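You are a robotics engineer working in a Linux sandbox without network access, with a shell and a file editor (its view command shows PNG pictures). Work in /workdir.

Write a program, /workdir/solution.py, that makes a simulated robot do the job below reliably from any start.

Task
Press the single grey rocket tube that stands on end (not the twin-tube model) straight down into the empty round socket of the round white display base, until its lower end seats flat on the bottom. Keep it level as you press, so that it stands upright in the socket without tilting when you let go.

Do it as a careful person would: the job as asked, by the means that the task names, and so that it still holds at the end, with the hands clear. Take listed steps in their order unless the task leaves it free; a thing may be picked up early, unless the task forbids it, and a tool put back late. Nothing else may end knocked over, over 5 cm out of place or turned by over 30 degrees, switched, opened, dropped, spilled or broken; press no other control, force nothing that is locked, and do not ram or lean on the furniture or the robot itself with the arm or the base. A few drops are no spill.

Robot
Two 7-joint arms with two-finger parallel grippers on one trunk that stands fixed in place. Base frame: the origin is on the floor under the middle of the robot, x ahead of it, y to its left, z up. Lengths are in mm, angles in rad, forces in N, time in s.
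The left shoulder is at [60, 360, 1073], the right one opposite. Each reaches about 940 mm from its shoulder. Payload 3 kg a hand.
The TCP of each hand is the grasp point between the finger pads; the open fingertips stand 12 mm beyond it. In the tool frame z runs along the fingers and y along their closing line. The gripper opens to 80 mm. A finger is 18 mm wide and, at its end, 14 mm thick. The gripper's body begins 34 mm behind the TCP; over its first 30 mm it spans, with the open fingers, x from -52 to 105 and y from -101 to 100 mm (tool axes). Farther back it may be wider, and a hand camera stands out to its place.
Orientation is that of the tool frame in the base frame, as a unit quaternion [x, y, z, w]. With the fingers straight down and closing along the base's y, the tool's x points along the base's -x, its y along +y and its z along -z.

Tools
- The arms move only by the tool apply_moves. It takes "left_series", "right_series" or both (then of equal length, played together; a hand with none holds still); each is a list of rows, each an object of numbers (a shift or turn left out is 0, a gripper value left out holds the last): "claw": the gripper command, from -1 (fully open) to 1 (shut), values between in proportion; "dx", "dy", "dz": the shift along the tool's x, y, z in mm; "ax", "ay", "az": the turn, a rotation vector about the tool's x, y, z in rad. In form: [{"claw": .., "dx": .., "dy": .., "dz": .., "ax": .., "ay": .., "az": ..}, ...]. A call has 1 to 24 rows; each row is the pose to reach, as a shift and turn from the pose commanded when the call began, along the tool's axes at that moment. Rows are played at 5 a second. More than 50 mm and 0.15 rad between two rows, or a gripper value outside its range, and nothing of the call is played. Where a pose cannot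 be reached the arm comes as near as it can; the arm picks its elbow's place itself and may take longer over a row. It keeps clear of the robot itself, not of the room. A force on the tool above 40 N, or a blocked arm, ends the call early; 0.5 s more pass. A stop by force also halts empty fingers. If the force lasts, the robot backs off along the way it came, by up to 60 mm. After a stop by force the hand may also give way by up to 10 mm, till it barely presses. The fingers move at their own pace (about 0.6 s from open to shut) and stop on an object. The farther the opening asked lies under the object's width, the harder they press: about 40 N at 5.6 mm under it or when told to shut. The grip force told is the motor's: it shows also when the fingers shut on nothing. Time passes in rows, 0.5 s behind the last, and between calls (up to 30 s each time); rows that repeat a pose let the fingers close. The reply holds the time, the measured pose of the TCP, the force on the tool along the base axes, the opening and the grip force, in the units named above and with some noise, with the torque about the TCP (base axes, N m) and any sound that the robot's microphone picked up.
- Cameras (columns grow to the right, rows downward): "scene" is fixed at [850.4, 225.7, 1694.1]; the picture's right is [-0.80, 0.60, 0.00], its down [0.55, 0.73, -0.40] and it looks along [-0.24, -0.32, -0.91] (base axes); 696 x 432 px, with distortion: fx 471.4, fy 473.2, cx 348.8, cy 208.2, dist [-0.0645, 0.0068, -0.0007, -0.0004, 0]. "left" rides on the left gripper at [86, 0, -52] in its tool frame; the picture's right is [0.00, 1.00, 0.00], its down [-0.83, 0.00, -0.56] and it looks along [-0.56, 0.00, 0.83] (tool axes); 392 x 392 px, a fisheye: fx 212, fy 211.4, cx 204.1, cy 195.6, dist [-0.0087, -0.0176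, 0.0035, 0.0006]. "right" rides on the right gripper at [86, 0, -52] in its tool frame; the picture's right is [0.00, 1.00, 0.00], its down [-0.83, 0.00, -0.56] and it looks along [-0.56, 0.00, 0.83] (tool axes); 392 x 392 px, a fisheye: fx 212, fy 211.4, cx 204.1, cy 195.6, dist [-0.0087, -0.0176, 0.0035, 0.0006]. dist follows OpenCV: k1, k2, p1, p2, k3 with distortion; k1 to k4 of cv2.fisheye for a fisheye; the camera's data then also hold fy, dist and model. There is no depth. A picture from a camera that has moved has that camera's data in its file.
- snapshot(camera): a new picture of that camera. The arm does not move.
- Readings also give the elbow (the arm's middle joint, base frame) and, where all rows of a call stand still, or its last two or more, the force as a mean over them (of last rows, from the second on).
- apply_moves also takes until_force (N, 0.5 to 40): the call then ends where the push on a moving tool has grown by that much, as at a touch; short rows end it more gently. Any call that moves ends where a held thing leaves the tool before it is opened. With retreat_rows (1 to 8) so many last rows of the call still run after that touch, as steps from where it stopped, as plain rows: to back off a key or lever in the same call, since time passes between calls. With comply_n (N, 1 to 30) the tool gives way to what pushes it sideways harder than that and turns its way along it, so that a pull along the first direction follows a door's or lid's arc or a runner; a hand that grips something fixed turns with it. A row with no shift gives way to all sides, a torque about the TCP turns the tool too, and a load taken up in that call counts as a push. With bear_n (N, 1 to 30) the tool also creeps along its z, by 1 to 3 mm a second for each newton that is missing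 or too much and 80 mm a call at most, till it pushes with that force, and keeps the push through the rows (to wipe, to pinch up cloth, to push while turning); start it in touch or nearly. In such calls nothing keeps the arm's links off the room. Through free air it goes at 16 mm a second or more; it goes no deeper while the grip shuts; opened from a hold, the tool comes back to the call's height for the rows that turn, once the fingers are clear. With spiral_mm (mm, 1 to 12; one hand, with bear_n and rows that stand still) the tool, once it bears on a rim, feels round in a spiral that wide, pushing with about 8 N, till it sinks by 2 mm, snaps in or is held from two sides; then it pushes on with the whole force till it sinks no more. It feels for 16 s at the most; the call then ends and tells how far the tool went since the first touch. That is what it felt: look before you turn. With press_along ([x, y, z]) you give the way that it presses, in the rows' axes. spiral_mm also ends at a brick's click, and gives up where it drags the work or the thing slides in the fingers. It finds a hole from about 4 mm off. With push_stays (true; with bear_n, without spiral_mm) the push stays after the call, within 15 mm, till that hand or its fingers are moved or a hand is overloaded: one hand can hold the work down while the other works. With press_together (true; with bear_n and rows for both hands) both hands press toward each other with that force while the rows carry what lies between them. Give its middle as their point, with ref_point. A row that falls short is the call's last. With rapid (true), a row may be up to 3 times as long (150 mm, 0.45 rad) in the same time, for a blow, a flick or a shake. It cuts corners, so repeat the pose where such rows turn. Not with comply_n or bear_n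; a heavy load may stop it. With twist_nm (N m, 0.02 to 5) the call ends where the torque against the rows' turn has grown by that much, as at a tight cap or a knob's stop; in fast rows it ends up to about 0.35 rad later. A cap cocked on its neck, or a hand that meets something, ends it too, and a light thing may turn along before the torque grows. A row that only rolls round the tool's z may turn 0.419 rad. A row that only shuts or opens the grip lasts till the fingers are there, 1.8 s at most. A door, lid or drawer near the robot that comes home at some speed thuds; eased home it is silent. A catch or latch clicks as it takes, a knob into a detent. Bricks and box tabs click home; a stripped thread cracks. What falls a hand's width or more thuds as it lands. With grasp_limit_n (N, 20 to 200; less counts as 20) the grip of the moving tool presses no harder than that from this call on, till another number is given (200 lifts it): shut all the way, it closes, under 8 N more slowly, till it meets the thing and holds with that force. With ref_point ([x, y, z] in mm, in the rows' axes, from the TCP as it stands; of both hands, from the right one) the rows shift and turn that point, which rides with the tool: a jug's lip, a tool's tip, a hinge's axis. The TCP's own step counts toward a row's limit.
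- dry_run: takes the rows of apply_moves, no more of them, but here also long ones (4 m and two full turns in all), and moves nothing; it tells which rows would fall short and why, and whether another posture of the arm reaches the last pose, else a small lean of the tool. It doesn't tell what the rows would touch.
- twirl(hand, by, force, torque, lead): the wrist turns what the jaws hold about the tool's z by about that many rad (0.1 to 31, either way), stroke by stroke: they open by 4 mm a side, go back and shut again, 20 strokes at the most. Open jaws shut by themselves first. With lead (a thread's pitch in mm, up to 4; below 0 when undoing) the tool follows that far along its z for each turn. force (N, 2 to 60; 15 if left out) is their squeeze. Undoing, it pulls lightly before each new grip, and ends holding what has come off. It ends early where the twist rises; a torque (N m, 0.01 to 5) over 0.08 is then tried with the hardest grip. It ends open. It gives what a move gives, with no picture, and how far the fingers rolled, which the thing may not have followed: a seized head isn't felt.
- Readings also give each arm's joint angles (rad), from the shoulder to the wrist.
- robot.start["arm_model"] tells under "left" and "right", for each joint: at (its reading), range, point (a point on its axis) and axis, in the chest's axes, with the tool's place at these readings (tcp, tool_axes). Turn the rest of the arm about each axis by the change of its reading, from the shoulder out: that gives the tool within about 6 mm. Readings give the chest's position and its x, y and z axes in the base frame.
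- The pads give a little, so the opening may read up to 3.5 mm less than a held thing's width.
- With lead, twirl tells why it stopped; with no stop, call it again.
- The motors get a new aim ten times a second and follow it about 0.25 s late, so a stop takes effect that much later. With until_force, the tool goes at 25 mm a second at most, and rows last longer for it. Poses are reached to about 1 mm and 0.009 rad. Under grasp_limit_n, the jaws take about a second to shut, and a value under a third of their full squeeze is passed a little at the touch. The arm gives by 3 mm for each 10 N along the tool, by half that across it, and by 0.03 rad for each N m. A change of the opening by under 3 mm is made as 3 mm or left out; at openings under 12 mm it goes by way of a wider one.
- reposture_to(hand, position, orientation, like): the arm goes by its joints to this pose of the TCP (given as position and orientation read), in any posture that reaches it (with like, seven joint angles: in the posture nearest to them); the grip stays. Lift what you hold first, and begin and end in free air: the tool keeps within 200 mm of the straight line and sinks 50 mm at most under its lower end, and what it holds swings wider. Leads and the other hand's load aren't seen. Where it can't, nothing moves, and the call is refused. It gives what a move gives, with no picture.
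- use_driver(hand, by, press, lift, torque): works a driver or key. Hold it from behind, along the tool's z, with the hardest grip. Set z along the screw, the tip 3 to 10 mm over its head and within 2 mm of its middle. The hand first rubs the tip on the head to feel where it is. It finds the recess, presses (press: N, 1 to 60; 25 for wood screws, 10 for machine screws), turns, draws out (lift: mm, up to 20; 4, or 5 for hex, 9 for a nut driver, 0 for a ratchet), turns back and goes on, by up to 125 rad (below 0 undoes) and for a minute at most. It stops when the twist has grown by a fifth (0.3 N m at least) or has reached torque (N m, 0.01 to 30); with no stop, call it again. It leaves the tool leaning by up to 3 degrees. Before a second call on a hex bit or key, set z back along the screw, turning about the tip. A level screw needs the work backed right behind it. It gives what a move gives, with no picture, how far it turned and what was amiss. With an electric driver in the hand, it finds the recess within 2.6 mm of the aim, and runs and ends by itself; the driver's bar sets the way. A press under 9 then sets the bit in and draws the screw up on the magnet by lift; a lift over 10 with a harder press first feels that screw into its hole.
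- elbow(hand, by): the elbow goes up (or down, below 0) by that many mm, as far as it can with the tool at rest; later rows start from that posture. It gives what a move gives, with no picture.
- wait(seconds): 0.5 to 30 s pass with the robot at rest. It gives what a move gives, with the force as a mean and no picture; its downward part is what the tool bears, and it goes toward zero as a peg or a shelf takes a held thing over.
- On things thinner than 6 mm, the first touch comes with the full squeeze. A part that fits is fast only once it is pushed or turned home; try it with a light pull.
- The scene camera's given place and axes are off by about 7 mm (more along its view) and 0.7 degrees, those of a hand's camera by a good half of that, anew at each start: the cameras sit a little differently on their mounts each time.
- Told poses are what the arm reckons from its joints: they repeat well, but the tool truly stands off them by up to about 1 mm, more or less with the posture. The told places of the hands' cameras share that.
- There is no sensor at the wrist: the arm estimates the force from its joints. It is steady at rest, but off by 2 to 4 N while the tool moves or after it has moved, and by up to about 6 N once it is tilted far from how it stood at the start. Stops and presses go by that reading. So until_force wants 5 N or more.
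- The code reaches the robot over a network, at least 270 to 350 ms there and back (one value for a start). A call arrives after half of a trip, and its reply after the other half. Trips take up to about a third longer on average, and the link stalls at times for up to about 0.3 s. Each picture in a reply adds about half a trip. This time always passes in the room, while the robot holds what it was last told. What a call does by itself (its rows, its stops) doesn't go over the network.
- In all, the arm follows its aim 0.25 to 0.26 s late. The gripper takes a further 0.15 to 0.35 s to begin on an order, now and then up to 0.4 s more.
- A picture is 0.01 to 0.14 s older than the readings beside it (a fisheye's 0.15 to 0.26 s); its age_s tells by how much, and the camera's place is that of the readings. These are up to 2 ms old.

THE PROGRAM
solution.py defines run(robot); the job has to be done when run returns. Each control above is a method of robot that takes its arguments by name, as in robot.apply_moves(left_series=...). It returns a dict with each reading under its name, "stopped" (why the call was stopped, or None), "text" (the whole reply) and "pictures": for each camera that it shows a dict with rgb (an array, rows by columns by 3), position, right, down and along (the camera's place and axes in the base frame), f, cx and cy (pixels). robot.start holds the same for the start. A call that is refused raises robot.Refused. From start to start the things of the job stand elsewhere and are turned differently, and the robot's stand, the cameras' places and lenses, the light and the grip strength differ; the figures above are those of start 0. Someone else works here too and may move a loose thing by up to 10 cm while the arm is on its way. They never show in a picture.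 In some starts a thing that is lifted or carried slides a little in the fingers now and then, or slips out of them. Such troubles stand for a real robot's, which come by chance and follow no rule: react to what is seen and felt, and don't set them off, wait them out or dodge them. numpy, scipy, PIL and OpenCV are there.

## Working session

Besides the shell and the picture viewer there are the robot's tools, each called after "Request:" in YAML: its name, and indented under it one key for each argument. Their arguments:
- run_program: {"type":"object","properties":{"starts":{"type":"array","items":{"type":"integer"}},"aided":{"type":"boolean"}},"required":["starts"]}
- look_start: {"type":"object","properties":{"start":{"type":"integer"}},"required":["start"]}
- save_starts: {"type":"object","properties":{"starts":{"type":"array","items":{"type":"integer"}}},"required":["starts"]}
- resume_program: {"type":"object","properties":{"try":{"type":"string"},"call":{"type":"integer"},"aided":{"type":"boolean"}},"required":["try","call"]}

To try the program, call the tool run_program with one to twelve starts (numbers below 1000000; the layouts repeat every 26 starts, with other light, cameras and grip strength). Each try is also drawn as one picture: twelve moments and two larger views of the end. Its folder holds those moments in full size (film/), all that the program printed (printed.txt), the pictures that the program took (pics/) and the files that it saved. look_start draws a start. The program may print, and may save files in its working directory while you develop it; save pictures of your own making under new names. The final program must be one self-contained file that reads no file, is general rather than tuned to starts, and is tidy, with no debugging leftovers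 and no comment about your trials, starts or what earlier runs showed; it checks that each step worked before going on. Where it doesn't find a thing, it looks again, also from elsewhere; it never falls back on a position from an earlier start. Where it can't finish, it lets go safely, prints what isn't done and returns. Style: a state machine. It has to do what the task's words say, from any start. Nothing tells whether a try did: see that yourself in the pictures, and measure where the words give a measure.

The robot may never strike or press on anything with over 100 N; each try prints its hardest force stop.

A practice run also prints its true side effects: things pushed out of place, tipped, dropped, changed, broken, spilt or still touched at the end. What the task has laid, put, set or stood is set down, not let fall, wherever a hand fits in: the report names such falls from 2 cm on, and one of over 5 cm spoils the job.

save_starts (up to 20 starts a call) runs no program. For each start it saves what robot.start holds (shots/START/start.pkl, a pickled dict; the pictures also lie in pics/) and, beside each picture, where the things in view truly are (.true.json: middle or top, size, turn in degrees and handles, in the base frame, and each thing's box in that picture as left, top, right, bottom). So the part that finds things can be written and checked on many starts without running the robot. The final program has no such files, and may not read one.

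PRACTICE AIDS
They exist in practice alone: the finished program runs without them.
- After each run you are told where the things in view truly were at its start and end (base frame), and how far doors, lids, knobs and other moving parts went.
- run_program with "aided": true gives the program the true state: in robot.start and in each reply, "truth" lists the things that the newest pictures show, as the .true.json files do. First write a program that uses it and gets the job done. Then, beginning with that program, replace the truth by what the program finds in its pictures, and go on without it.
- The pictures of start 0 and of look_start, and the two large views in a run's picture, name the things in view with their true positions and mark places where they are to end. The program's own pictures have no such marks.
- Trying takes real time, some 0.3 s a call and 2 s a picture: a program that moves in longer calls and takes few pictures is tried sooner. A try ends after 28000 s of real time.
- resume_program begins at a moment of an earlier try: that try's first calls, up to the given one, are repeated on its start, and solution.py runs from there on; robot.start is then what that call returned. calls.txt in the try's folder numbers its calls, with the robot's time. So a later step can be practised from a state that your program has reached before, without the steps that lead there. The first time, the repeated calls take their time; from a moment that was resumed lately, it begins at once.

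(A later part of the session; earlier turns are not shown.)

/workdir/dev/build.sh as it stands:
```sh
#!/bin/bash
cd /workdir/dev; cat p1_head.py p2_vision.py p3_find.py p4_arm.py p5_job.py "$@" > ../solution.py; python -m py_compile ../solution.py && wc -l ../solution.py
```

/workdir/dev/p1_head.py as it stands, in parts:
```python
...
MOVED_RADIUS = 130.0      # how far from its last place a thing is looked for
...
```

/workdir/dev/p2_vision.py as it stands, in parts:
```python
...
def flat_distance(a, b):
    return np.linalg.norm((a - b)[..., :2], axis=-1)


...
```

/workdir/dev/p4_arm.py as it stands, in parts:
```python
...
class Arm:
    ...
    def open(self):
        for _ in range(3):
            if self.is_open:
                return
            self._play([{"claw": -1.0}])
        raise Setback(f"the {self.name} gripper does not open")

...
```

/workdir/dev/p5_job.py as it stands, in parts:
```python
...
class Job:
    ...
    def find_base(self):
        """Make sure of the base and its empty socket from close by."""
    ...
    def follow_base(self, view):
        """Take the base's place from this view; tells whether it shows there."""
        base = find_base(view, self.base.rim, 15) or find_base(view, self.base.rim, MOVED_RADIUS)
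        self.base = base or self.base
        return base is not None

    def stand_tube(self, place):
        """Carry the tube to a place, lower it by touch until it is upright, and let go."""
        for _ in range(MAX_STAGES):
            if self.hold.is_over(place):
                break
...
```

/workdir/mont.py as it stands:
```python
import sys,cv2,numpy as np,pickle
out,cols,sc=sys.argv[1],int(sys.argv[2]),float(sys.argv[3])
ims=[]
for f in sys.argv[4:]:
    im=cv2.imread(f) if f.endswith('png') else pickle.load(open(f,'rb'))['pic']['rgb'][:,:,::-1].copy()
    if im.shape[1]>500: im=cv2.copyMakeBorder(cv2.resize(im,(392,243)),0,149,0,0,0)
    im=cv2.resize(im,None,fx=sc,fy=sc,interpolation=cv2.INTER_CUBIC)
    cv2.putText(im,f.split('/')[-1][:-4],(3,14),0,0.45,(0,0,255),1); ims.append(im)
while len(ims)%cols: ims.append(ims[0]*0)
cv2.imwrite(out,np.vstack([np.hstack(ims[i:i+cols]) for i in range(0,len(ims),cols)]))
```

```bash
cd /workdir; cut -c1-190 runs/007_start16/log.txt
```

```text
[   0.0] STATE SURVEY left
[   0.0]    camera_offset [-0.2  3.3 -4.4] 0.1s
[   0.0]    camera_offset [-2.  -0.2  3. ] 0.1s
[   0.0]    guess_places [[765.0, -52.5], [630.0, -17.5], [947.5, 267.5]] [[740.0, 42.5], [937.5, 10.0], [915.0, -325.0]] truth [767. -50. 820.] (array([748.,  46., 800.]), 0) 5.3s
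[   0.0] STATE FIND_BASE left
[   9.6]    mv left 8 [ 379.9  480.2 1079.4] w 80.0 F [0.7, -0.7, 1.2] 
[  12.2]    mv right 8 [ 673.4  -91.7 1010. ] w 80.0 F [-1.9, 0.3, -0.2] 
[  12.2]    camera_offset [-2.   0.3  3.1] 0.1s
[  12.2]    find_base [769.  -51.8 820. ] disc [747.  -51.1 800. ] agree 0.51 err [ 2.  -1.8 -0. ] [ 2.  -1.1] 0.1s
[  12.2] STATE FIND_TUBE right
[  14.5]    mv right 3 [ 653.9   -9.1 1010.1] w 80.0 F [0.0, 0.5, -0.2] 
[  14.5]    camera_offset [-1.8 -0.6  3.1] 0.1s
[  14.5]       q 0.76
[  14.5]    find_standing_tube [750.6  44.1 800.2] lean 0.0 err [ 2.6 -1.9  0.7] tilt 0 0.2s
[  14.5] STATE APPROACH right
[  17.6]    mv right 7 [707.7  19.2 941.2] w 80.0 F [-1.6, -1.9, -0.1] 
[  17.6]    camera_offset [-2.6 -0.1  2.4] 0.1s
[  17.6]       q 0.67
[  17.6]    find_standing_tube [749.1  45.  799.8] lean 0.0 err [ 1.1 -1.   0.3] tilt 0 0.1s
[  20.4]    mv right 5 [749.3  44.5 899. ] w 80.0 F [-0.6, -3.8, -2.5] 
[  20.4]    camera_offset [-1.7 -0.5  3.2] 0.1s
[  20.4]       q 0.77
[  20.4]    find_standing_tube [748.9  45.7 799.7] lean 0.0 err [ 0.9 -0.3  0.2] tilt 0 0.1s
[  20.4] STATE GRIP right
[  24.5]    mv right 1 [749.2  44.5 899.1] w 35.8 F [-0.5, -3.7, -2.6] 
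[  24.5]       q 0.80
[  24.5]    find_standing_tube [749.4  45.2 799.7] lean 0.0 err [ 1.4  0.2 -0.8] tilt 0 0.0s
[  24.5] STATE CARRY right
[  26.4]    mv right 2 [748.8  44.6 925. ] w 35.8 F [-0.3, -0.8, -0.8] 
[  26.4]    track_tube [748.9  45.2 825.9] lean 0.1 err [ 1.   0.2 -0.6] tilt 0 0.0s
[  26.4]    find_base [766.  -50.4 820.9] disc [744.  -51.2 800.9] agree 0.16 err [-1.  -0.4  0.9] [-1.  -1.2] 0.0s
[  28.1]    mv right 2 [747.   27.4 925.7] w 35.8 F [1.0, 0.5, -0.1] 
[  28.1]    track_tube [747.7  27.8 825.6] lean 0.1 err [ 0.5 -0.2 -0.9] tilt 0 0.0s
[  28.1]    find_base [766.4 -50.6 820.4] disc [744.4 -51.4 800.4] agree 0.19 err [-0.6 -0.6  0.4] [-0.6 -1.4] 0.0s
[  30.0]    mv right 2 [744.5   9.4 925.5] w 35.8 F [0.3, -0.5, -1.1] 
[  30.0]    track_tube [744.6  10.  825.7] lean 0.1 err [ 0.6  0.1 -0.8] tilt 0 0.0s
[  30.0]    find_base [766.4 -50.7 820.4] disc [744.4 -51.4 800.4] agree 0.18 err [-0.6 -0.7  0.4] [-0.6 -1.4] 0.0s
[  31.6]    mv right 1 [744.6  -1.3 924.4] w 35.8 F [0.8, 0.8, -0.1] 
[  31.6]    track_tube [744.7  -0.7 825.5] lean 0.2 err [ 0.6  0.5 -0. ] tilt 0 0.0s
[  31.6]    find_base [766.7 -50.8 820.6] disc [774.2 -71.5 800.6] agree 0.20 err [-0.3 -0.8  0.6] [ 29.2 -21.5] 0.0s
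[  31.6] STATE ALIGN right
[  33.4]    mv right 2 [751.7 -17.4 925.7] w 35.8 F [-1.4, 0.7, -2.6] 
[  33.4]    track_tube [752.2 -17.3 826.4] lean 0.2 err [ 1.1 -0.1 -0.1] tilt 0 0.0s
[  35.3]    mv right 2 [759.  -33.6 925.6] w 35.8 F [-2.1, 0.9, -0.6] 
[  35.3]    track_tube [759.3 -33.3 826.3] lean 0.2 err [ 1.2 -0.1 -0.2] tilt 0 0.0s
[  37.3]    mv right 2 [766.1 -50.8 925.4] w 35.8 F [0.0, -1.2, -0.1] 
[  37.3]    track_tube [766.2 -51.  826. ] lean 0.4 err [ 0.3 -0.7 -0.5] tilt 0 0.0s
[  38.9]    mv right 1 [766.2 -50.9 925.3] w 35.8 F [0.2, -1.4, -0.4] 
[  38.9] STATE PRESS right
[  42.4]    mv right 12 [766.5 -51.  907. ] w 35.8 F [-2.2, -0.2, 0.1] stopped in row 12 (right hand): the force on the tool changed by as mu
[  44.8]    mv right 6 [766.2 -50.9 907. ] w 35.8 F [-2.0, 0.1, -0.5] stopped in row 6 (right hand): the force on the tool changed by as muc
[  46.6]    mv right 1 [766.2 -50.9 907. ] w 80.0 F [-1.8, 0.4, -1.2] 
[  46.6] STATE VERIFY right
[  48.8]    mv right 6 [712.1 -75.  973.5] w 80.0 F [0.9, 0.0, -1.3] 
[  48.8]       q 0.66
[  48.8]    find_standing_tube [768.1 -51.  807.9] lean 0.0 err [ 3.1 -1.   0.4] tilt 0 0.0s
[  48.8]    is_seated True 0.0s
[  48.8] STATE CLEAR right
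[  48.8] >>> Done: the tube stands upright on the bottom of the socket.
[  50.7]    mv right 2 [ 712.3  -74.9 1009.7] w 80.0 F [-0.8, -0.8, -2.8] 
[  54.4]    mv right 14 [ 378.  -478.2 1080.1] w 80.0 F [0.7, -0.4, -1.2] 
[  55.5]    mv right 1 [ 379.  -480.  1079.6] w 80.0 F [-0.9, 0.1, -0.5] 
```

View /workdir/runs/007_start16/film.png

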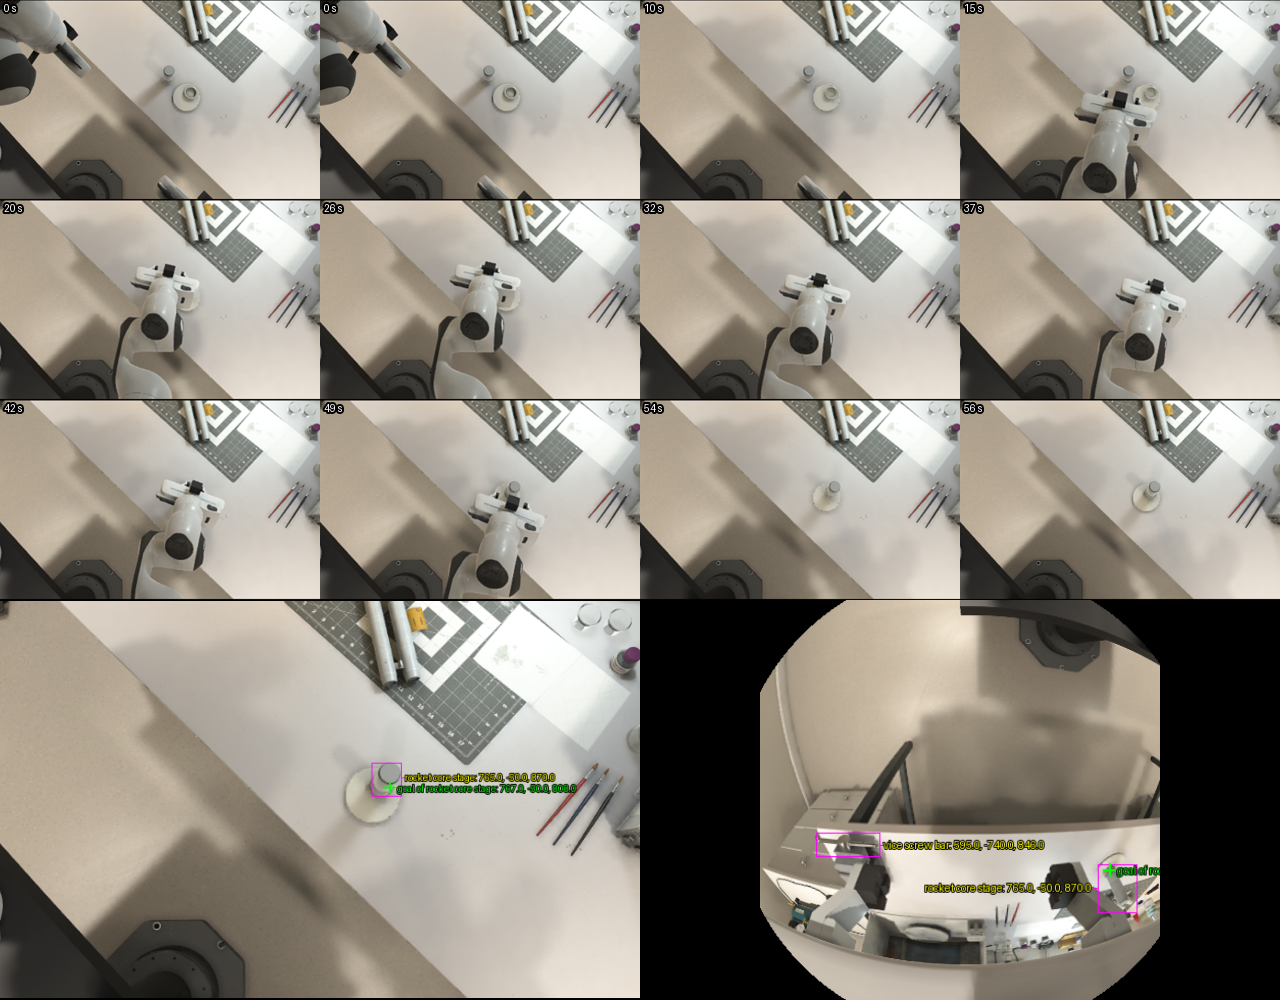

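```bash
cd /workdir/dev; python - <<'E'
s=open('p5_job.py').read()
s=s.replace('''        base = find_base(view, self.base.rim, 15) or find_base(view, self.base.rim, MOVED_RADIUS)
        self.base = base or self.base
        return base is not None
''','''        base = find_base(view, self.base.rim, 15) or find_base(view, self.base.rim, MOVED_RADIUS)
        if base is None:
            return False
        if flat_distance(base.rim, self.base.rim) < 15:   # the earlier view shows the disc better
            base.disc = self.base.disc + base.rim - self.base.rim
        self.base = base
        return True
''')
open('p5_job.py','w').write(s)
E
./build.sh logwrap.py
```

```text
977 ../solution.py
```

Request:
run_program:
  starts: [18,19,20,21,22,23,24,25,26,27,28,29]
  aided: true

```text
start 18: the program ran to its end; ended at 84 s after 68 calls; force stops 0; side effects: none; picture: runs/008_start18/film.png
truly, at the start (base frame, mm): rocket core stage middle [668.0, 160.0, 862.0], turned 176.0 degrees; display base socket top [817.0, -100.0, 808.0], turned -90.0 degrees; display base middle [795.0, -100.0, 810.0], turned -90.0 degrees
truly, at the end (base frame, mm): rocket core stage middle [817.0, -99.0, 870.0], turned 154.0 degrees; display base socket top [817.0, -100.0, 808.0], turned -90.0 degrees
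truly, parts that move: booth fan switch turns from -13 (shut) to 13 (open) degrees: -13 at the start, -13 to -13 on the way, -13 at the end; booth light switch turns from -13 (shut) to 13 (open) degrees: -13 at the start, -13 to -13 on the way, -13 at the end
The tube did not get to the socket's bottom; measuring again.
Done: the tube stands upright on the bottom of the socket.
t 84.1 {'CARRY': 2, 'ALIGN': 2, 'PRESS': 2}

start 19: the program ran to its end; ended at 55 s after 36 calls; force stops 0; side effects: none; picture: runs/008_start19/film.png
truly, at the start (base frame, mm): rocket core stage middle [739.0, 38.0, 862.0], turned -78.0 degrees; display base socket top [767.0, -50.0, 808.0], turned -90.0 degrees; display base middle [745.0, -50.0, 810.0], turned -90.0 degrees
truly, at the end (base frame, mm): rocket core stage middle [766.0, -50.0, 870.0], turned -84.0 degrees; display base socket top [767.0, -50.0, 808.0], turned -90.0 degrees; vice screw bar middle [595.0, -740.0, 846.0], turned to 0.0 degrees (shut 0.0, open 200.0)
truly, parts that move: vice screw bar turns from 0 (shut) to 200 (open) degrees: 0 at the start, 0 to 0 on the way, 0 at the end
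Done: the tube stands upright on the bottom of the socket.
t 54.9 {}

start 20: the program ran to its end; ended at 61 s after 45 calls; force stops 0; side effects: none; picture: runs/008_start20/film.png
truly, at the start (base frame, mm): rocket core stage middle [655.0, -103.0, 862.0], turned 138.0 degrees; display base socket top [767.0, -150.0, 808.0], turned -90.0 degrees; display base middle [745.0, -150.0, 810.0], turned -90.0 degrees
truly, at the end (base frame, mm): rocket core stage middle [768.0, -150.0, 870.0], turned 132.0 degrees; display base socket top [767.0, -150.0, 808.0], turned -90.0 degrees
Done: the tube stands upright on the bottom of the socket.
t 60.9 {}

start 21: the program ran to its end; ended at 113 s after 94 calls; force stops 0; side effects: none; picture: runs/008_start21/film.png
truly, at the start (base frame, mm): rocket core stage middle [628.0, 262.0, 862.0], turned -78.0 degrees; display base socket top [717.0, -150.0, 808.0], turned -90.0 degrees; display base middle [695.0, -150.0, 810.0], turned -90.0 degrees
truly, at the end (base frame, mm): rocket core stage middle [717.0, -151.0, 870.0], turned -105.0 degrees; display base socket top [717.0, -150.0, 808.0], turned -90.0 degrees
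truly, parts that move: black clamp handle turns from 0 (shut) to 40 (open) degrees: -0 at the start, -0 to -0 on the way, -0 at the end; shaker switch turns from -13 (shut) to 13 (open) degrees: -13 at the start, -13 to -13 on the way, -13 at the end; booth fan switch turns from -13 (shut) to 13 (open) degrees: -13 at the start, -13 to -13 on the way, -13 at the end
The tube did not get to the socket's bottom; measuring again.
The tube did not get to the socket's bottom; measuring again.
Done: the tube stands upright on the bottom of the socket.
t 112.8 {'CARRY': 3, 'ALIGN': 3, 'PRESS': 3}

start 22: the program ran to its end; ended at 92 s after 69 calls; force stops 0; side effects: none; picture: runs/008_start22/film.png
truly, at the start (base frame, mm): rocket core stage middle [689.0, 274.0, 862.0], turned 116.0 degrees; display base socket top [717.0, -100.0, 808.0], turned -90.0 degrees; display base middle [695.0, -100.0, 810.0], turned -90.0 degrees; twin booster model middle [953.0, 97.0, 818.0], turned -126.0 degrees
truly, at the end (base frame, mm): rocket core stage middle [717.0, -99.0, 870.0], turned 88.0 degrees; display base socket top [717.0, -100.0, 808.0], turned -90.0 degrees; vice screw bar middle [545.0, -790.0, 846.0], turned to 0.0 degrees (shut 0.0, open 200.0)
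truly, parts that move: vice screw bar turns from 0 (shut) to 200 (open) degrees: 0 at the start, 0 to 0 on the way, 0 at the end; black clamp handle turns from 0 (shut) to 40 (open) degrees: -0 at the start, -0 to -0 on the way, -0 at the end; shaker switch turns from -13 (shut) to 13 (open) degrees: -13 at the start, -13 to -13 on the way, -13 at the end; booth fan switch turns from -13 (shut) to 13 (open) degrees: -13 at the start, -13 to -13 on the way, -13 at the end
The tube did not get to the socket's bottom; measuring again.
Done: the tube stands upright on the bottom of the socket.
t 92.0 {'CARRY': 2, 'ALIGN': 2, 'PRESS': 2}

start 23: the program ran to its end; ended at 62 s after 42 calls; force stops 0; side effects: none; picture: runs/008_start23/film.png
truly, at the start (base frame, mm): rocket core stage middle [691.0, 10.0, 862.0], turned 87.0 degrees; display base socket top [717.0, -150.0, 808.0], turned -90.0 degrees; display base middle [695.0, -150.0, 810.0], turned -90.0 degrees; unpainted model wing middle [900.0, 375.0, 802.0], turned -95.0 degrees; black clamp handle middle [975.0, 305.0, 807.0], turned to -0.0 degrees (shut 0.0, open 40.0); stirring stick middle [865.0, 470.0, 801.0], turned -87.0 degrees; twin booster model middle [953.0, 47.0, 818.0], turned -126.0 degrees; spring clamp middle [987.0, 317.0, 807.0], turned -52.0 degrees; flat sandpaper middle [1006.0, 301.0, 800.0], its own corners [[979.0, 316.0, 800.0], [1001.0, 271.0, 800.0], [1032.0, 287.0, 800.0], [1010.0, 331.0, 800.0]], 100% lying open
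truly, at the end (base frame, mm): rocket core stage middle [715.0, -149.0, 870.0], turned 75.0 degrees; display base socket top [717.0, -150.0, 808.0], turned -90.0 degrees
truly, parts that move: black clamp handle turns from 0 (shut) to 40 (open) degrees: -0 at the start, -0 to -0 on the way, -0 at the end
Done: the tube stands upright on the bottom of the socket.
t 62.3 {}

start 24: the program ran to its end; ended at 251 s after 146 calls; force stops 0; side effects: none; picture: runs/008_start24/film.png
truly, at the start (base frame, mm): rocket core stage middle [740.0, -21.0, 862.0], turned 38.0 degrees; display base socket top [817.0, -150.0, 808.0], turned -90.0 degrees; display base middle [795.0, -150.0, 810.0], turned -90.0 degrees
truly, at the end (base frame, mm): rocket core stage middle [740.0, -21.0, 862.0], turned 38.0 degrees; display base socket top [817.0, -150.0, 808.0], turned -90.0 degrees
truly, parts that move: black clamp handle turns from 0 (shut) to 40 (open) degrees: -0 at the start, -0 to -0 on the way, -0 at the end; shaker switch turns from -13 (shut) to 13 (open) degrees: -13 at the start, -13 to -13 on the way, -13 at the end; shaker jar holder turns from -50 (shut) to 50 (open) degrees: 0 at the start, 0 to 0 on the way, 0 at the end
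FIND_BASE: the base with its empty socket is not in sight
FIND_BASE: the base with its empty socket is not in sight
FIND_BASE: the base with its empty socket is not in sight
FIND_BASE: the base with its empty socket is not in sight
FIND_BASE: the base with its empty socket is not in sight
FIND_BASE: the base with its empty socket is not in sight
Not done: the tube could not be seated in the socket.
t 250.5 {'SURVEY': 6, 'FIND_BASE': 6, 'RECOVER': 6}

start 25: the program ran to its end; ended at 64 s after 49 calls; force stops 0; side effects: none; picture: runs/008_start25/film.png
truly, at the start (base frame, mm): rocket core stage middle [635.0, 143.0, 862.0], turned 30.0 degrees; display base socket top [767.0, -150.0, 808.0], turned -90.0 degrees; display base middle [745.0, -150.0, 810.0], turned -90.0 degrees
truly, at the end (base frame, mm): rocket core stage middle [766.0, -150.0, 870.0], turned 6.0 degrees; display base socket top [767.0, -150.0, 808.0], turned -90.0 degrees
truly, parts that move: black clamp handle turns from 0 (shut) to 40 (open) degrees: -0 at the start, -0 to -0 on the way, -0 at the end
Done: the tube stands upright on the bottom of the socket.
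t 64.3 {}

start 26: the program ran to its end; ended at 67 s after 49 calls; force stops 0; side effects: none; picture: runs/008_start26/film.png
truly, at the start (base frame, mm): rocket core stage middle [847.0, 154.0, 862.0], turned 93.0 degrees; display base socket top [767.0, -150.0, 808.0], turned -90.0 degrees; display base middle [745.0, -150.0, 810.0], turned -90.0 degrees; unpainted model wing middle [950.0, 375.0, 802.0], turned -95.0 degrees; stirring stick middle [915.0, 470.0, 801.0], turned -87.0 degrees
truly, at the end (base frame, mm): rocket core stage middle [766.0, -150.0, 870.0], turned 72.0 degrees; display base socket top [767.0, -150.0, 808.0], turned -90.0 degrees
truly, parts that move: black clamp handle turns from 0 (shut) to 40 (open) degrees: -0 at the start, -0 to -0 on the way, -0 at the end
Done: the tube stands upright on the bottom of the socket.
t 67.1 {}

start 27: the program ran to its end; ended at 81 s after 59 calls; force stops 0; side effects: none; picture: runs/008_start27/film.png
truly, at the start (base frame, mm): rocket core stage middle [780.0, 36.0, 862.0], turned 57.0 degrees; display base socket top [717.0, -150.0, 808.0], turned -90.0 degrees; display base middle [695.0, -150.0, 810.0], turned -90.0 degrees; unpainted model wing middle [900.0, 375.0, 802.0], turned -95.0 degrees; stirring stick middle [865.0, 470.0, 801.0], turned -87.0 degrees
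truly, at the end (base frame, mm): rocket core stage middle [716.0, -150.0, 870.0], turned 45.0 degrees; display base socket top [717.0, -150.0, 808.0], turned -90.0 degrees
truly, parts that move: black clamp handle turns from 0 (shut) to 40 (open) degrees: -0 at the start, -0 to -0 on the way, -0 at the end
Setting the tube down to take it anew.
Done: the tube stands upright on the bottom of the socket.
t 80.7 {'FIND_TUBE': 2, 'APPROACH': 2, 'GRIP': 2, 'CARRY': 2}

start 28: the program ran to its end; ended at 61 s after 47 calls; force stops 0; side effects: none; picture: runs/008_start28/film.png
truly, at the start (base frame, mm): rocket core stage middle [568.0, 133.0, 862.0], turned 176.0 degrees; display base socket top [717.0, -50.0, 808.0], turned -90.0 degrees; display base middle [695.0, -50.0, 810.0], turned -90.0 degrees; wide brush middle [943.0, -317.0, 804.0], turned 1.0 degrees; round brush middle [951.0, -344.0, 804.0], turned 4.0 degrees; fine brush middle [960.0, -377.0, 804.0], turned 7.0 degrees; booth fan switch middle [954.0, -436.0, 831.0], turned to -13.0 degrees (shut -13.0, open 13.0)
truly, at the end (base frame, mm): rocket core stage middle [717.0, -50.0, 870.0], turned 157.0 degrees; display base socket top [717.0, -50.0, 808.0], turned -90.0 degrees; vice screw bar middle [545.0, -740.0, 846.0], turned to 0.0 degrees (shut 0.0, open 200.0); vice jaw middle [632.0, -740.0, 850.0], slid to 0.0 (shut 0.0, open 80.0)
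truly, parts that move: booth fan switch turns from -13 (shut) to 13 (open) degrees: -13 at the start, -13 to -13 on the way, -13 at the end; vice screw bar turns from 0 (shut) to 200 (open) degrees: 0 at the start, 0 to 0 on the way, 0 at the end; vice jaw slides from 0 (shut) to 80 (open) mm: 0 at the start, 0 to 0 on the way, 0 at the end
Done: the tube stands upright on the bottom of the socket.
t 61.2 {}

start 29: the program ran to its end; ended at 87 s after 63 calls; force stops 0; side effects: none; picture: runs/008_start29/film.png
truly, at the start (base frame, mm): rocket core stage middle [724.0, 206.0, 862.0], turned 105.0 degrees; display base socket top [817.0, -100.0, 808.0], turned -90.0 degrees; display base middle [795.0, -100.0, 810.0], turned -90.0 degrees
truly, at the end (base frame, mm): rocket core stage middle [816.0, -100.0, 870.0], turned 81.0 degrees; display base socket top [817.0, -100.0, 808.0], turned -90.0 degrees
truly, parts that move: black clamp handle turns from 0 (shut) to 40 (open) degrees: -0 at the start, -0 to -0 on the way, -0 at the end
Setting the tube down to take it anew.
Done: the tube stands upright on the bottom of the socket.
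t 86.4 {'FIND_TUBE': 2, 'APPROACH': 2, 'GRIP': 2, 'CARRY': 2}
```

```bash
cd /workdir; grep -v "camera_offset" runs/008_start24/log.txt | head -14 | cut -c1-200; for s in 18 21 22; do echo "=== $s"; grep -B4 -A14 -m3 "STATE ALIGN" runs/008_start$s/log.txt | grep -E "find_base|track|stopped|STATE" | cut -c1-150; done; grep offset runs/008_start{18,21,22}/log.txt | cut -c1-90
```

```text
[   0.0] STATE SURVEY left
[   0.0]    guess_places [[812.5, -155.0], [882.5, 180.0], [992.5, 370.0]] [[730.0, -25.0], [825.0, -115.0], [970.0, 190.0]] truth [ 817. -150.  820.] (array([740., -21., 800.]), 0) 6.0s
[   0.0] STATE FIND_BASE left
[  10.4]    mv left 8 [ 379.6  480.2 1079.5] w 80.1 F [-1.3, 1.0, 1.0] 
[  12.8]    mv right 7 [ 715.5 -181.5 1009.7] w 80.1 F [0.8, -1.0, -0.9] 
[  12.8]    find_base None 0.1s
[  14.9]    mv right 2 [ 701.  -123.3 1011.2] w 80.1 F [1.8, -0.2, -0.2] 
[  14.9]    find_base None 0.1s
[  17.8]    mv right 3 [ 731.6 -237.8 1007.9] w 80.1 F [1.8, -0.5, 0.8] 
[  18.9]    mv right 1 [ 731.3 -239.4 1010.1] w 80.1 F [1.7, -1.5, -1.0] 
[  18.9]    find_base None 0.1s
[  23.6]    mv right 11 [ 379.3 -479.8 1080. ] w 80.1 F [1.2, -0.1, 1.2] 
[  27.8]    mv left 13 [ 785.2  201.6 1010.3] w 80.1 F [-3.2, -1.2, 1.0] 
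[  27.8]    find_base None 0.1s
=== 18
[  41.1]    find_base [ 816.5 -100.4  821. ] disc [794.5 -99.6 801. ] agree 0.31 err [-0.5 -0.4  1. ] [-0.5  0.4] 0.0s
[  42.8]    track_tube [799.  -48.3 825.6] lean 0.6 err [0.4 0.  0.1] tilt 0 0.0s
[  42.8]    find_base [ 816.9 -100.6  820.8] disc [794.9 -99.8 800.8] agree 0.34 err [-0.1 -0.6  0.8] [-0.1  0.2] 0.0s
[  42.8] STATE ALIGN right
[  44.6]    track_tube [804.8 -65.1 825.4] lean 0.6 err [ 0.2  0.2 -0.1] tilt 0 0.0s
[  46.4]    track_tube [811.  -82.7 825.8] lean 0.5 err [0.8 0.8 0.3] tilt 0 0.0s
[  48.1]    track_tube [815.3 -99.4 826.5] lean 0.3 err [0.  0.7 0. ] tilt 0 0.0s
[  52.8] STATE PRESS right
[  55.0]    mv right 12 [ 814.8 -100.1  919.7] w 35.5 F [-0.6, -1.1, 1.5] stopped in row 7 (right hand): the force on the tool changed by as muc
[  55.0]    track_tube [816.  -99.9 818.5] lean 0.5 err [ 0.5  0.1 -2. ] tilt 0 0.0s
[  60.7]    find_base [ 816.9 -100.1  820.6] disc [ 794.9 -100.8  800.6] agree 0.37 err [-0.1 -0.1  0.6] [-0.1 -0.8] 0.0s
[  62.4]    track_tube [ 834.5 -150.9  826.1] lean 0.3 err [0.4 0.4 0.6] tilt 0 0.0s
[  62.4]    find_base [ 817.4 -100.3  820.6] disc [ 795.4 -101.   800.6] agree 0.32 err [ 0.4 -0.3  0.6] [ 0.4 -1. ] 0.0s
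[  62.4] STATE ALIGN right
[  64.2]    track_tube [ 828.9 -134.1  826.3] lean 0.6 err [0.6 0.4 0.8] tilt 0 0.0s
[  66.1]    track_tube [ 823.  -117.   826.2] lean 0.5 err [-0.1  0.5  0.7] tilt 0 0.0s
[  67.9]    track_tube [ 816.7 -101.   826.6] lean 0.5 err [-0.2  0.5  0.1] tilt 0 0.0s
[  69.5] STATE PRESS right
[  72.9]    mv right 12 [816.9 -98.9 907.4] w 35.5 F [0.7, -1.3, 0.9] stopped in row 12 (right hand): the force on the tool changed by as mu
[  75.2]    mv right 6 [817.  -99.4 907.5] w 35.5 F [0.2, -1.1, 0.7] stopped in row 6 (right hand): the force on the tool changed by as muc
[  76.6] STATE VERIFY right
=== 21
[  49.7]    find_base [ 716.4 -150.2  820.4] disc [ 694.4 -149.4  800.4] agree 0.56 err [-0.6 -0.2  0.4] [-0.6  0.6] 0.0s
[  51.2]    track_tube [ 750.3 -106.6  824.9] lean 0.4 err [ 0.3 -0.2 -0.6] tilt 0 0.0s
[  51.2]    find_base [ 716.2 -150.   820.4] disc [ 694.2 -149.3  800.4] agree 0.37 err [-0.8 -0.   0.4] [-0.8  0.7] 0.0s
[  51.2] STATE ALIGN left
[  52.9]    track_tube [ 738.  -120.7  826.6] lean 0.4 err [-0.6 -0.4 -0.9] tilt 0 0.0s
[  54.7]    track_tube [ 727.3 -136.1  825.6] lean 0.6 err [ 0.4 -0.4 -0.9] tilt 0 0.0s
[  56.4]    track_tube [ 716.3 -149.8  824.5] lean 0.2 err [ 0.1 -0.6 -1. ] tilt 0 0.0s
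[  59.9] STATE PRESS left
[  62.1]    mv left 12 [ 715.6 -151.3  919.1] w 35.9 F [0.6, -1.3, -0.4] stopped in row 7 (left hand): the force on the tool changed by as much
[  62.1]    track_tube [ 715.5 -151.1  819.8] lean 0.0 err [ 0.5 -0.1 -0.7] tilt 0 0.0s
[  62.1] STATE CARRY left
[  67.4]    find_base [ 716.4 -150.   819.7] disc [ 694.4 -150.8  799.7] agree 0.29 err [-0.6 -0.  -0.3] [-0.6 -0.8] 0.0s
[  69.1]    track_tube [ 683.  -194.3  825.1] lean 0.5 err [ 0.  -0.8 -1.4] tilt 0 0.0s
[  69.1]    find_base [ 716.3 -150.3  819.5] disc [ 694.4 -151.   799.5] agree 0.35 err [-0.7 -0.3 -0.5] [-0.6 -1. ] 0.0s
[  69.1] STATE ALIGN left
[  70.8]    track_tube [ 693.5 -179.3  824.9] lean 0.7 err [ 0.3 -0.6 -1.6] tilt 0 0.0s
[  72.5]    track_tube [ 704.6 -165.5  825.1] lean 0.5 err [ 0.5  0.  -1.4] tilt 0 0.0s
[  74.4]    track_tube [ 715.7 -151.1  824.6] lean 0.1 err [-0.3  0.  -0.9] tilt 0 0.0s
[  78.8] STATE PRESS left
[  81.0]    mv left 12 [ 716.3 -150.7  918.8] w 35.9 F [-1.0, -1.2, -0.8] stopped in row 7 (left hand): the force on the tool changed by as much
[  81.0]    track_tube [ 715.9 -150.4  819.5] lean 0.3 err [ 0.2 -0.3  0. ] tilt 1 0.0s
[  86.4]    find_base None 0.2s
[  88.3]    track_tube [ 748.6 -107.6  825.2] lean 0.6 err [ 0.2 -0.2 -0.3] tilt 1 0.0s
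[  88.3]    find_base [ 716.  -150.5  820.4] disc [ 694.  -149.7  800.4] agree 0.37 err [-1.  -0.5  0.4] [-1.   0.3] 0.0s
[  88.3] STATE ALIGN left
[  90.0]    track_tube [ 738.2 -121.9  825.4] lean 0.4 err [-0.3 -0.1 -1.1] tilt 1 0.0s
[  91.7]    track_tube [ 728.7 -136.2  825.3] lean 0.3 err [-0.2  0.1 -1.2] tilt 0 0.0s
[  93.3]    track_tube [ 718.4 -151.5  824.7] lean 0.3 err [ 0.6 -0.2 -1.8] tilt 0 0.0s
[  96.8] STATE PRESS left
[ 100.1]    mv left 12 [ 717.8 -152.1  907.2] w 35.9 F [0.2, -0.2, 0.2] stopped in row 12 (left hand): the force on the tool changed by as muc
[ 102.6]    mv left 7 [ 717.5 -151.9  907.2] w 35.9 F [0.4, -0.2, 0.7] stopped in row 7 (left hand): the force on the tool changed by as much
[ 104.4] STATE VERIFY left
=== 22
[  46.5]    find_base [716.3 -99.3 820.1] disc [694.4 -98.5 800.1] agree 0.54 err [-0.7  0.7  0.1] [-0.6  1.5] 0.0s
[  48.3]    track_tube [747.1 -55.8 824.6] lean 0.5 err [ 0.2  0.8 -0.9] tilt 0 0.0s
[  48.3]    find_base [716.6 -99.2 820.4] disc [694.6 -98.4 800.4] agree 0.44 err [-0.4  0.8  0.4] [-0.4  1.6] 0.0s
[  48.3] STATE ALIGN left
[  50.0]    track_tube [736.7 -70.1 826.1] lean 0.1 err [ 0.8  0.  -0.4] tilt 0 0.0s
[  51.8]    track_tube [726.5 -84.4 826.1] lean 0.2 err [ 0.5  0.9 -0.4] tilt 0 0.0s
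[  53.8]    track_tube [716.3 -98.9 825.6] lean 0.5 err [ 0.5  0.5 -0.9] tilt 0 0.0s
[  56.5] STATE PRESS left
[  58.7]    mv left 12 [717.4 -98.  919.3] w 35.8 F [2.3, -0.5, 0.2] stopped in row 7 (left hand): the force on the tool changed by as much
[  58.7]    track_tube [716.1 -97.6 819.3] lean 0.5 err [ 0.3  0.8 -1.2] tilt 0 0.0s
[  58.7] STATE CARRY left
[  64.4]    find_base [716.8 -99.4 819.9] disc [ 694.9 -100.2  799.9] agree 0.31 err [-0.2  0.6 -0.1] [-0.1 -0.2] 0.0s
[  66.0]    track_tube [ 686.9 -142.4  825.8] lean 0.3 err [ 1.  -0.2 -0.7] tilt 0 0.0s
[  66.0]    find_base [717.1 -99.8 820.3] disc [ 695.1 -100.6  800.3] agree 0.32 err [0.1 0.2 0.3] [ 0.1 -0.6] 0.0s
[  66.0] STATE ALIGN left
[  67.9]    track_tube [ 697.2 -128.3  825.4] lean 0.2 err [ 0.4  0.7 -0.1] tilt 0 0.0s
[  69.8]    track_tube [ 706.7 -112.7  826. ] lean 0.6 err [ 0.3  0.1 -0.5] tilt 1 0.0s
[  71.5]    track_tube [717.  -99.6 825.9] lean 0.3 err [ 0.3  0.3 -0.6] tilt 0 0.0s
[  76.3] STATE PRESS left
[  79.8]    mv left 12 [719.2 -99.9 907.4] w 35.8 F [1.2, 0.7, -0.3] stopped in row 12 (left hand): the force on the tool changed by as muc
[  82.0]    mv left 6 [718.9 -99.6 907.4] w 35.8 F [1.6, 0.8, -0.3] stopped in row 6 (left hand): the force on the tool changed by as much
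runs/008_start18/log.txt:[   0.0]    camera_offset [ 1.7 -0.4 -4.9] 0.1s
runs/008_start18/log.txt:[   0.0]    camera_offset [ 5.1  4.5 -4.6] 0.1s
runs/008_start18/log.txt:[  12.2]    camera_offset [ 4.5  4.9 -4.7] 0.1s
runs/008_start18/log.txt:[  15.1]    camera_offset [ 5.1  5.3 -4.5] 0.1s
runs/008_start18/log.txt:[  18.1]    camera_offset [ 4.2  4.6 -4.4] 0.1s
runs/008_start18/log.txt:[  20.4]    camera_offset [ 3.8  4.4 -4.3] 0.1s
runs/008_start21/log.txt:[   0.0]    camera_offset [ 1.9 -1.3 -6.3] 0.1s
runs/008_start21/log.txt:[   0.0]    camera_offset [-7.4  0.9  8.1] 0.1s
runs/008_start21/log.txt:[  12.8]    camera_offset [-7.4  0.2  9. ] 0.1s
runs/008_start21/log.txt:[  20.5]    camera_offset [ 1.4 -1.1 -6.4] 0.1s
runs/008_start21/log.txt:[  23.2]    camera_offset [ 0.9 -1.6 -6.9] 0.1s
runs/008_start21/log.txt:[  25.6]    camera_offset [ 1.5 -2.2 -6.3] 0.1s
runs/008_start21/log.txt:[ 106.8]    camera_offset [ 1.3 -2.1 -6.2] 0.1s
runs/008_start22/log.txt:[   0.0]    camera_offset [ 4.4  2.5 -4. ] 0.1s
runs/008_start22/log.txt:[   0.0]    camera_offset [-2.3 -1.   0.7] 0.1s
runs/008_start22/log.txt:[  13.9]    camera_offset [ 3.9  2.8 -3.6] 0.1s
runs/008_start22/log.txt:[  18.0]    camera_offset [ 4.3  2.5 -3.3] 0.1s
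runs/008_start22/log.txt:[  21.6]    camera_offset [ 4.2  2.5 -3.6] 0.1s
runs/008_start22/log.txt:[  24.0]    camera_offset [ 4.1  2.7 -3.1] 0.1s
```

```bash
cd /workdir; for s in 18 21 22 23; do echo "=== $s"; awk '/STATE ALIGN/{p=1} /STATE (CARRY|VERIFY)/{p=0} p' runs/008_start$s/log.txt | cut -c1-100 | grep -v STATE; done; python mont.py /tmp/m.png 3 1.3 runs/008_start24/pics/004_right.png runs/008_start24/pics/005_right.png runs/008_start24/pics/006_right.png; ls runs/008_start24/pics | head -20
```

```text
=== 18
[  44.6]    mv right 2 [803.5 -65.1 925.2] w 35.5 F [0.4, -0.4, -0.2] 
[  44.6]    track_tube [804.8 -65.1 825.4] lean 0.6 err [ 0.2  0.2 -0.1] tilt 0 0.0s
[  46.4]    mv right 2 [810.3 -82.5 925.2] w 35.5 F [0.9, -0.8, 0.6] 
[  46.4]    track_tube [811.  -82.7 825.8] lean 0.5 err [0.8 0.8 0.3] tilt 0 0.0s
[  48.1]    mv right 2 [814.6 -99.9 925.4] w 35.5 F [0.6, -0.3, 0.4] 
[  48.1]    track_tube [815.3 -99.4 826.5] lean 0.3 err [0.  0.7 0. ] tilt 0 0.0s
[  49.7]    mv right 1 [ 815.8 -100.7  925.5] w 35.5 F [0.5, -0.1, 0.5] 
[  50.8]    mv right 1 [ 815.7 -100.6  925.5] w 35.5 F [0.5, -0.2, 0.4] 
[  51.8]    mv right 1 [ 815.4 -101.8  925.5] w 35.5 F [0.4, -0.3, 0.3] 
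[  52.8]    mv right 1 [ 814.5 -100.4  925.7] w 35.5 F [0.2, -1.1, 0.3] 
[  55.0]    mv right 12 [ 814.8 -100.1  919.7] w 35.5 F [-0.6, -1.1, 1.5] stopped in row 7 (right ha
[  55.0]    track_tube [816.  -99.9 818.5] lean 0.5 err [ 0.5  0.1 -2. ] tilt 0 0.0s
[  55.0] >>> The tube did not get to the socket's bottom; measuring again.
[  64.2]    mv right 2 [ 828.1 -133.7  925.6] w 35.5 F [0.2, -0.5, -0.3] 
[  64.2]    track_tube [ 828.9 -134.1  826.3] lean 0.6 err [0.6 0.4 0.8] tilt 0 0.0s
[  66.1]    mv right 2 [ 822.7 -116.6  925.1] w 35.5 F [0.8, -1.0, -0.4] 
[  66.1]    track_tube [ 823.  -117.   826.2] lean 0.5 err [-0.1  0.5  0.7] tilt 0 0.0s
[  67.9]    mv right 2 [ 816.5 -100.5  925.7] w 35.5 F [1.0, -1.3, -0.2] 
[  67.9]    track_tube [ 816.7 -101.   826.6] lean 0.5 err [-0.2  0.5  0.1] tilt 0 0.0s
[  69.5]    mv right 1 [816.9 -99.1 925.5] w 35.5 F [0.6, -0.9, 0.3] 
[  72.9]    mv right 12 [816.9 -98.9 907.4] w 35.5 F [0.7, -1.3, 0.9] stopped in row 12 (right hand)
[  75.2]    mv right 6 [817.  -99.4 907.5] w 35.5 F [0.2, -1.1, 0.7] stopped in row 6 (right hand): 
[  76.6]    mv right 1 [817.  -99.2 907.5] w 79.4 F [0.4, -0.9, 0.4] 
=== 21
[  52.9]    mv left 2 [ 738.6 -120.6  926. ] w 35.9 F [0.4, -1.5, -0.5] 
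[  52.9]    track_tube [ 738.  -120.7  826.6] lean 0.4 err [-0.6 -0.4 -0.9] tilt 0 0.0s
[  54.7]    mv left 2 [ 727.4 -135.4  925.7] w 35.9 F [0.2, -1.2, -0.5] 
[  54.7]    track_tube [ 727.3 -136.1  825.6] lean 0.6 err [ 0.4 -0.4 -0.9] tilt 0 0.0s
[  56.4]    mv left 2 [ 715.8 -150.   924.6] w 35.9 F [1.1, -1.8, -1.1] 
[  56.4]    track_tube [ 716.3 -149.8  824.5] lean 0.2 err [ 0.1 -0.6 -1. ] tilt 0 0.0s
[  57.9]    mv left 1 [ 716.5 -150.4  924.2] w 35.9 F [1.3, -1.5, -1.3] 
[  58.9]    mv left 1 [ 716.6 -150.3  924.4] w 35.9 F [1.5, -1.6, -1.3] 
[  59.9]    mv left 1 [ 715.7 -150.9  924.5] w 35.9 F [1.2, -1.4, -1.4] 
[  62.1]    mv left 12 [ 715.6 -151.3  919.1] w 35.9 F [0.6, -1.3, -0.4] stopped in row 7 (left hand
[  62.1]    track_tube [ 715.5 -151.1  819.8] lean 0.0 err [ 0.5 -0.1 -0.7] tilt 0 0.0s
[  62.1] >>> The tube did not get to the socket's bottom; measuring again.
[  70.8]    mv left 2 [ 693.  -178.5  925.2] w 35.9 F [-0.1, -1.9, -1.9] 
[  70.8]    track_tube [ 693.5 -179.3  824.9] lean 0.7 err [ 0.3 -0.6 -1.6] tilt 0 0.0s
[  72.5]    mv left 2 [ 704.4 -165.2  925.6] w 35.9 F [-0.3, -0.6, -0.3] 
[  72.5]    track_tube [ 704.6 -165.5  825.1] lean 0.5 err [ 0.5  0.  -1.4] tilt 0 0.0s
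[  74.4]    mv left 2 [ 716.  -150.8  924.8] w 35.9 F [-1.0, -0.9, -1.0] 
[  74.4]    track_tube [ 715.7 -151.1  824.6] lean 0.1 err [-0.3  0.  -0.9] tilt 0 0.0s
[  75.8]    mv left 1 [ 717.  -150.3  924.7] w 35.9 F [-0.8, -0.7, -1.0] 
[  76.8]    mv left 1 [ 715.9 -150.9  924.6] w 35.9 F [-0.7, -1.1, -0.9] 
[  77.8]    mv left 1 [ 716.8 -149.5  924.8] w 35.9 F [-0.4, -0.6, -1.2] 
[  78.8]    mv left 1 [ 715.6 -150.1  924.4] w 35.9 F [-0.3, -1.1, -1.1] 
[  81.0]    mv left 12 [ 716.3 -150.7  918.8] w 35.9 F [-1.0, -1.2, -0.8] stopped in row 7 (left han
[  81.0]    track_tube [ 715.9 -150.4  819.5] lean 0.3 err [ 0.2 -0.3  0. ] tilt 1 0.0s
[  81.0] >>> The tube did not get to the socket's bottom; measuring again.
[  90.0]    mv left 2 [ 739.4 -122.3  925.3] w 35.9 F [0.9, -0.7, -1.9] 
[  90.0]    track_tube [ 738.2 -121.9  825.4] lean 0.4 err [-0.3 -0.1 -1.1] tilt 1 0.0s
[  91.7]    mv left 2 [ 729.  -136.1  925. ] w 35.9 F [1.3, -0.4, -1.0] 
[  91.7]    track_tube [ 728.7 -136.2  825.3] lean 0.3 err [-0.2  0.1 -1.2] tilt 0 0.0s
[  93.3]    mv left 2 [ 718.7 -151.5  925.1] w 35.9 F [1.2, -0.5, -1.3] 
[  93.3]    track_tube [ 718.4 -151.5  824.7] lean 0.3 err [ 0.6 -0.2 -1.8] tilt 0 0.0s
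[  94.8]    mv left 1 [ 717.6 -151.7  924.9] w 35.9 F [1.2, -0.9, -1.3] 
[  95.8]    mv left 1 [ 718.6 -151.4  925.1] w 35.9 F [0.9, -0.7, -1.3] 
[  96.8]    mv left 1 [ 718.3 -151.7  925.3] w 35.9 F [1.0, -0.8, -1.3] 
[ 100.1]    mv left 12 [ 717.8 -152.1  907.2] w 35.9 F [0.2, -0.2, 0.2] stopped in row 12 (left hand
[ 102.6]    mv left 7 [ 717.5 -151.9  907.2] w 35.9 F [0.4, -0.2, 0.7] stopped in row 7 (left hand):
[ 104.4]    mv left 1 [ 717.5 -151.9  907.1] w 80.0 F [0.4, -0.2, 0.0] 
=== 22
[  50.0]    mv left 2 [738.2 -70.2 926. ] w 35.8 F [1.7, -0.2, -0.6] 
[  50.0]    track_tube [736.7 -70.1 826.1] lean 0.1 err [ 0.8  0.  -0.4] tilt 0 0.0s
[  51.8]    mv left 2 [727.4 -85.1 926.2] w 35.8 F [3.2, -1.7, -0.9] 
[  51.8]    track_tube [726.5 -84.4 826.1] lean 0.2 err [ 0.5  0.9 -0.4] tilt 0 0.0s
[  53.8]    mv left 2 [717.6 -99.4 925.3] w 35.8 F [2.3, -0.3, -0.2] 
[  53.8]    track_tube [716.3 -98.9 825.6] lean 0.5 err [ 0.5  0.5 -0.9] tilt 0 0.0s
[  55.4]    mv left 1 [717.6 -99.5 925.5] w 35.8 F [2.2, -0.3, -0.1] 
[  56.5]    mv left 1 [717.5 -98.4 925.6] w 35.8 F [2.2, -0.1, 0.4] 
[  58.7]    mv left 12 [717.4 -98.  919.3] w 35.8 F [2.3, -0.5, 0.2] stopped in row 7 (left hand): t
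[  58.7]    track_tube [716.1 -97.6 819.3] lean 0.5 err [ 0.3  0.8 -1.2] tilt 0 0.0s
[  58.7] >>> The tube did not get to the socket's bottom; measuring again.
[  67.9]    mv left 2 [ 698.8 -129.1  925.3] w 35.8 F [0.7, -0.2, -0.7] 
[  67.9]    track_tube [ 697.2 -128.3  825.4] lean 0.2 err [ 0.4  0.7 -0.1] tilt 0 0.0s
[  69.8]    mv left 2 [ 709.  -113.9  925.7] w 35.8 F [2.0, -1.2, -2.5] 
[  69.8]    track_tube [ 706.7 -112.7  826. ] lean 0.6 err [ 0.3  0.1 -0.5] tilt 1 0.0s
[  71.5]    mv left 2 [ 718.8 -100.7  925.6] w 35.8 F [0.2, 0.0, -2.3] 
[  71.5]    track_tube [717.  -99.6 825.9] lean 0.3 err [ 0.3  0.3 -0.6] tilt 0 0.0s
[  73.2]    mv left 1 [ 717.9 -100.2  925.9] w 35.8 F [1.9, -0.8, -1.3] 
[  74.2]    mv left 1 [719.5 -99.9 925.4] w 35.8 F [0.8, -1.6, -1.2] 
[  75.2]    mv left 1 [ 718.1 -100.3  925.8] w 35.8 F [0.8, -0.8, -0.8] 
[  76.3]    mv left 1 [719.5 -99.9 925.2] w 35.8 F [0.1, 0.9, -1.0] 
[  79.8]    mv left 12 [719.2 -99.9 907.4] w 35.8 F [1.2, 0.7, -0.3] stopped in row 12 (left hand): 
[  82.0]    mv left 6 [718.9 -99.6 907.4] w 35.8 F [1.6, 0.8, -0.3] stopped in row 6 (left hand): th
[  83.9]    mv left 1 [718.9 -99.6 907.3] w 80.0 F [1.6, 0.6, -1.0] 
=== 23
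[  38.7]    mv right 2 [ 702.8 -115.7  926. ] w 35.8 F [0.4, -0.6, -1.5] 
[  38.7]    track_tube [ 703.4 -114.8  826. ] lean 0.4 err [-0.2  1.2  0.5] tilt 0 0.0s
[  40.5]    mv right 2 [ 708.8 -132.3  926.3] w 35.8 F [1.8, -1.3, -3.3] 
[  40.5]    track_tube [ 710.  -132.2  826.4] lean 0.2 err [ 0.1  1.  -0.1] tilt 0 0.0s
[  42.4]    mv right 2 [ 714.8 -149.7  925.9] w 35.8 F [0.9, -2.0, -3.2] 
[  42.4]    track_tube [ 716.5 -149.8  826. ] lean 0.1 err [0.4 0.1 0.5] tilt 0 0.0s
[  44.0]    mv right 1 [ 715.  -150.1  925.8] w 35.8 F [0.5, -1.3, -2.1] 
[  45.0]    mv right 1 [ 715.  -150.1  925.8] w 35.8 F [0.5, -1.2, -2.1] 
[  46.1]    mv right 1 [ 713.6 -150.9  926.4] w 35.8 F [0.0, -1.2, -2.2] 
[  47.2]    mv right 1 [ 715.  -150.   926.6] w 35.8 F [1.7, -0.2, -1.8] 
[  50.5]    mv right 12 [ 714.5 -149.3  908. ] w 35.8 F [2.9, -0.6, -1.4] stopped in row 12 (right h
[  52.6]    mv right 7 [ 714.5 -149.4  908. ] w 35.8 F [0.9, -0.6, -0.8] stopped in row 6 (right han
[  54.6]    mv right 1 [ 714.7 -149.4  908.2] w 79.6 F [2.7, -1.9, -0.3] 
000_left.json
000_left.png
000_right.json
000_right.png
000_scene.json
000_scene.png
001_scene.json
001_scene.png
002_left.json
002_left.png
003_right.json
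003_right.png
007_right.json
007_right.png
009_right.json
009_right.png
013_right.json
013_right.png
017_left.json
017_left.png[ WARN:0@0.006] global loadsave.cpp:275 findDecoder imread_('runs/008_start24/pics/004_right.png'): can't open/read file: check file path/integrity
Traceback (most recent call last):
  File "/workdir/mont.py", line 6, in <module>
    if im.shape[1]>500: im=cv2.copyMakeBorder(cv2.resize(im,(392,243)),0,149,0,0,0)
       ^^^^^^^^
AttributeError: 'NoneType' object has no attribute 'shape'
```

```bash
cd /workdir; python mont.py /tmp/m.png 3 1.3 runs/008_start24/pics/007_right.png runs/008_start24/pics/009_right.png runs/008_start24/pics/013_right.png; cat runs/008_start24/pics/007_right.json; grep offset runs/008_start24/log.txt | head -5
```

```text
{"position": [621.1, -207.6, 985.5], "right": [-0.2633, 0.9647, -0.0019], "down": [0.1802, 0.0511, 0.9823], "along": [0.9477, 0.2584, -0.1873], "f": 212.0, "cx": 204.1, "cy": 195.6, "fy": 211.4, "dist": [-0.0087, -0.0176, 0.0035, 0.0006], "model": "fisheye", "age_s": 0.205}[   0.0]    camera_offset [ 3.3 -2.8 -3. ] 0.1s
[   0.0]    camera_offset [ 3.9 -1.2 -5.1] 0.1s
[  12.8]    camera_offset [ 3.7 -1.7 -4.7] 0.1s
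[  14.9]    camera_offset [ 3.8 -1.4 -5.2] 0.1s
[  18.9]    camera_offset [ 4.2 -1.5 -4.6] 0.1s
```

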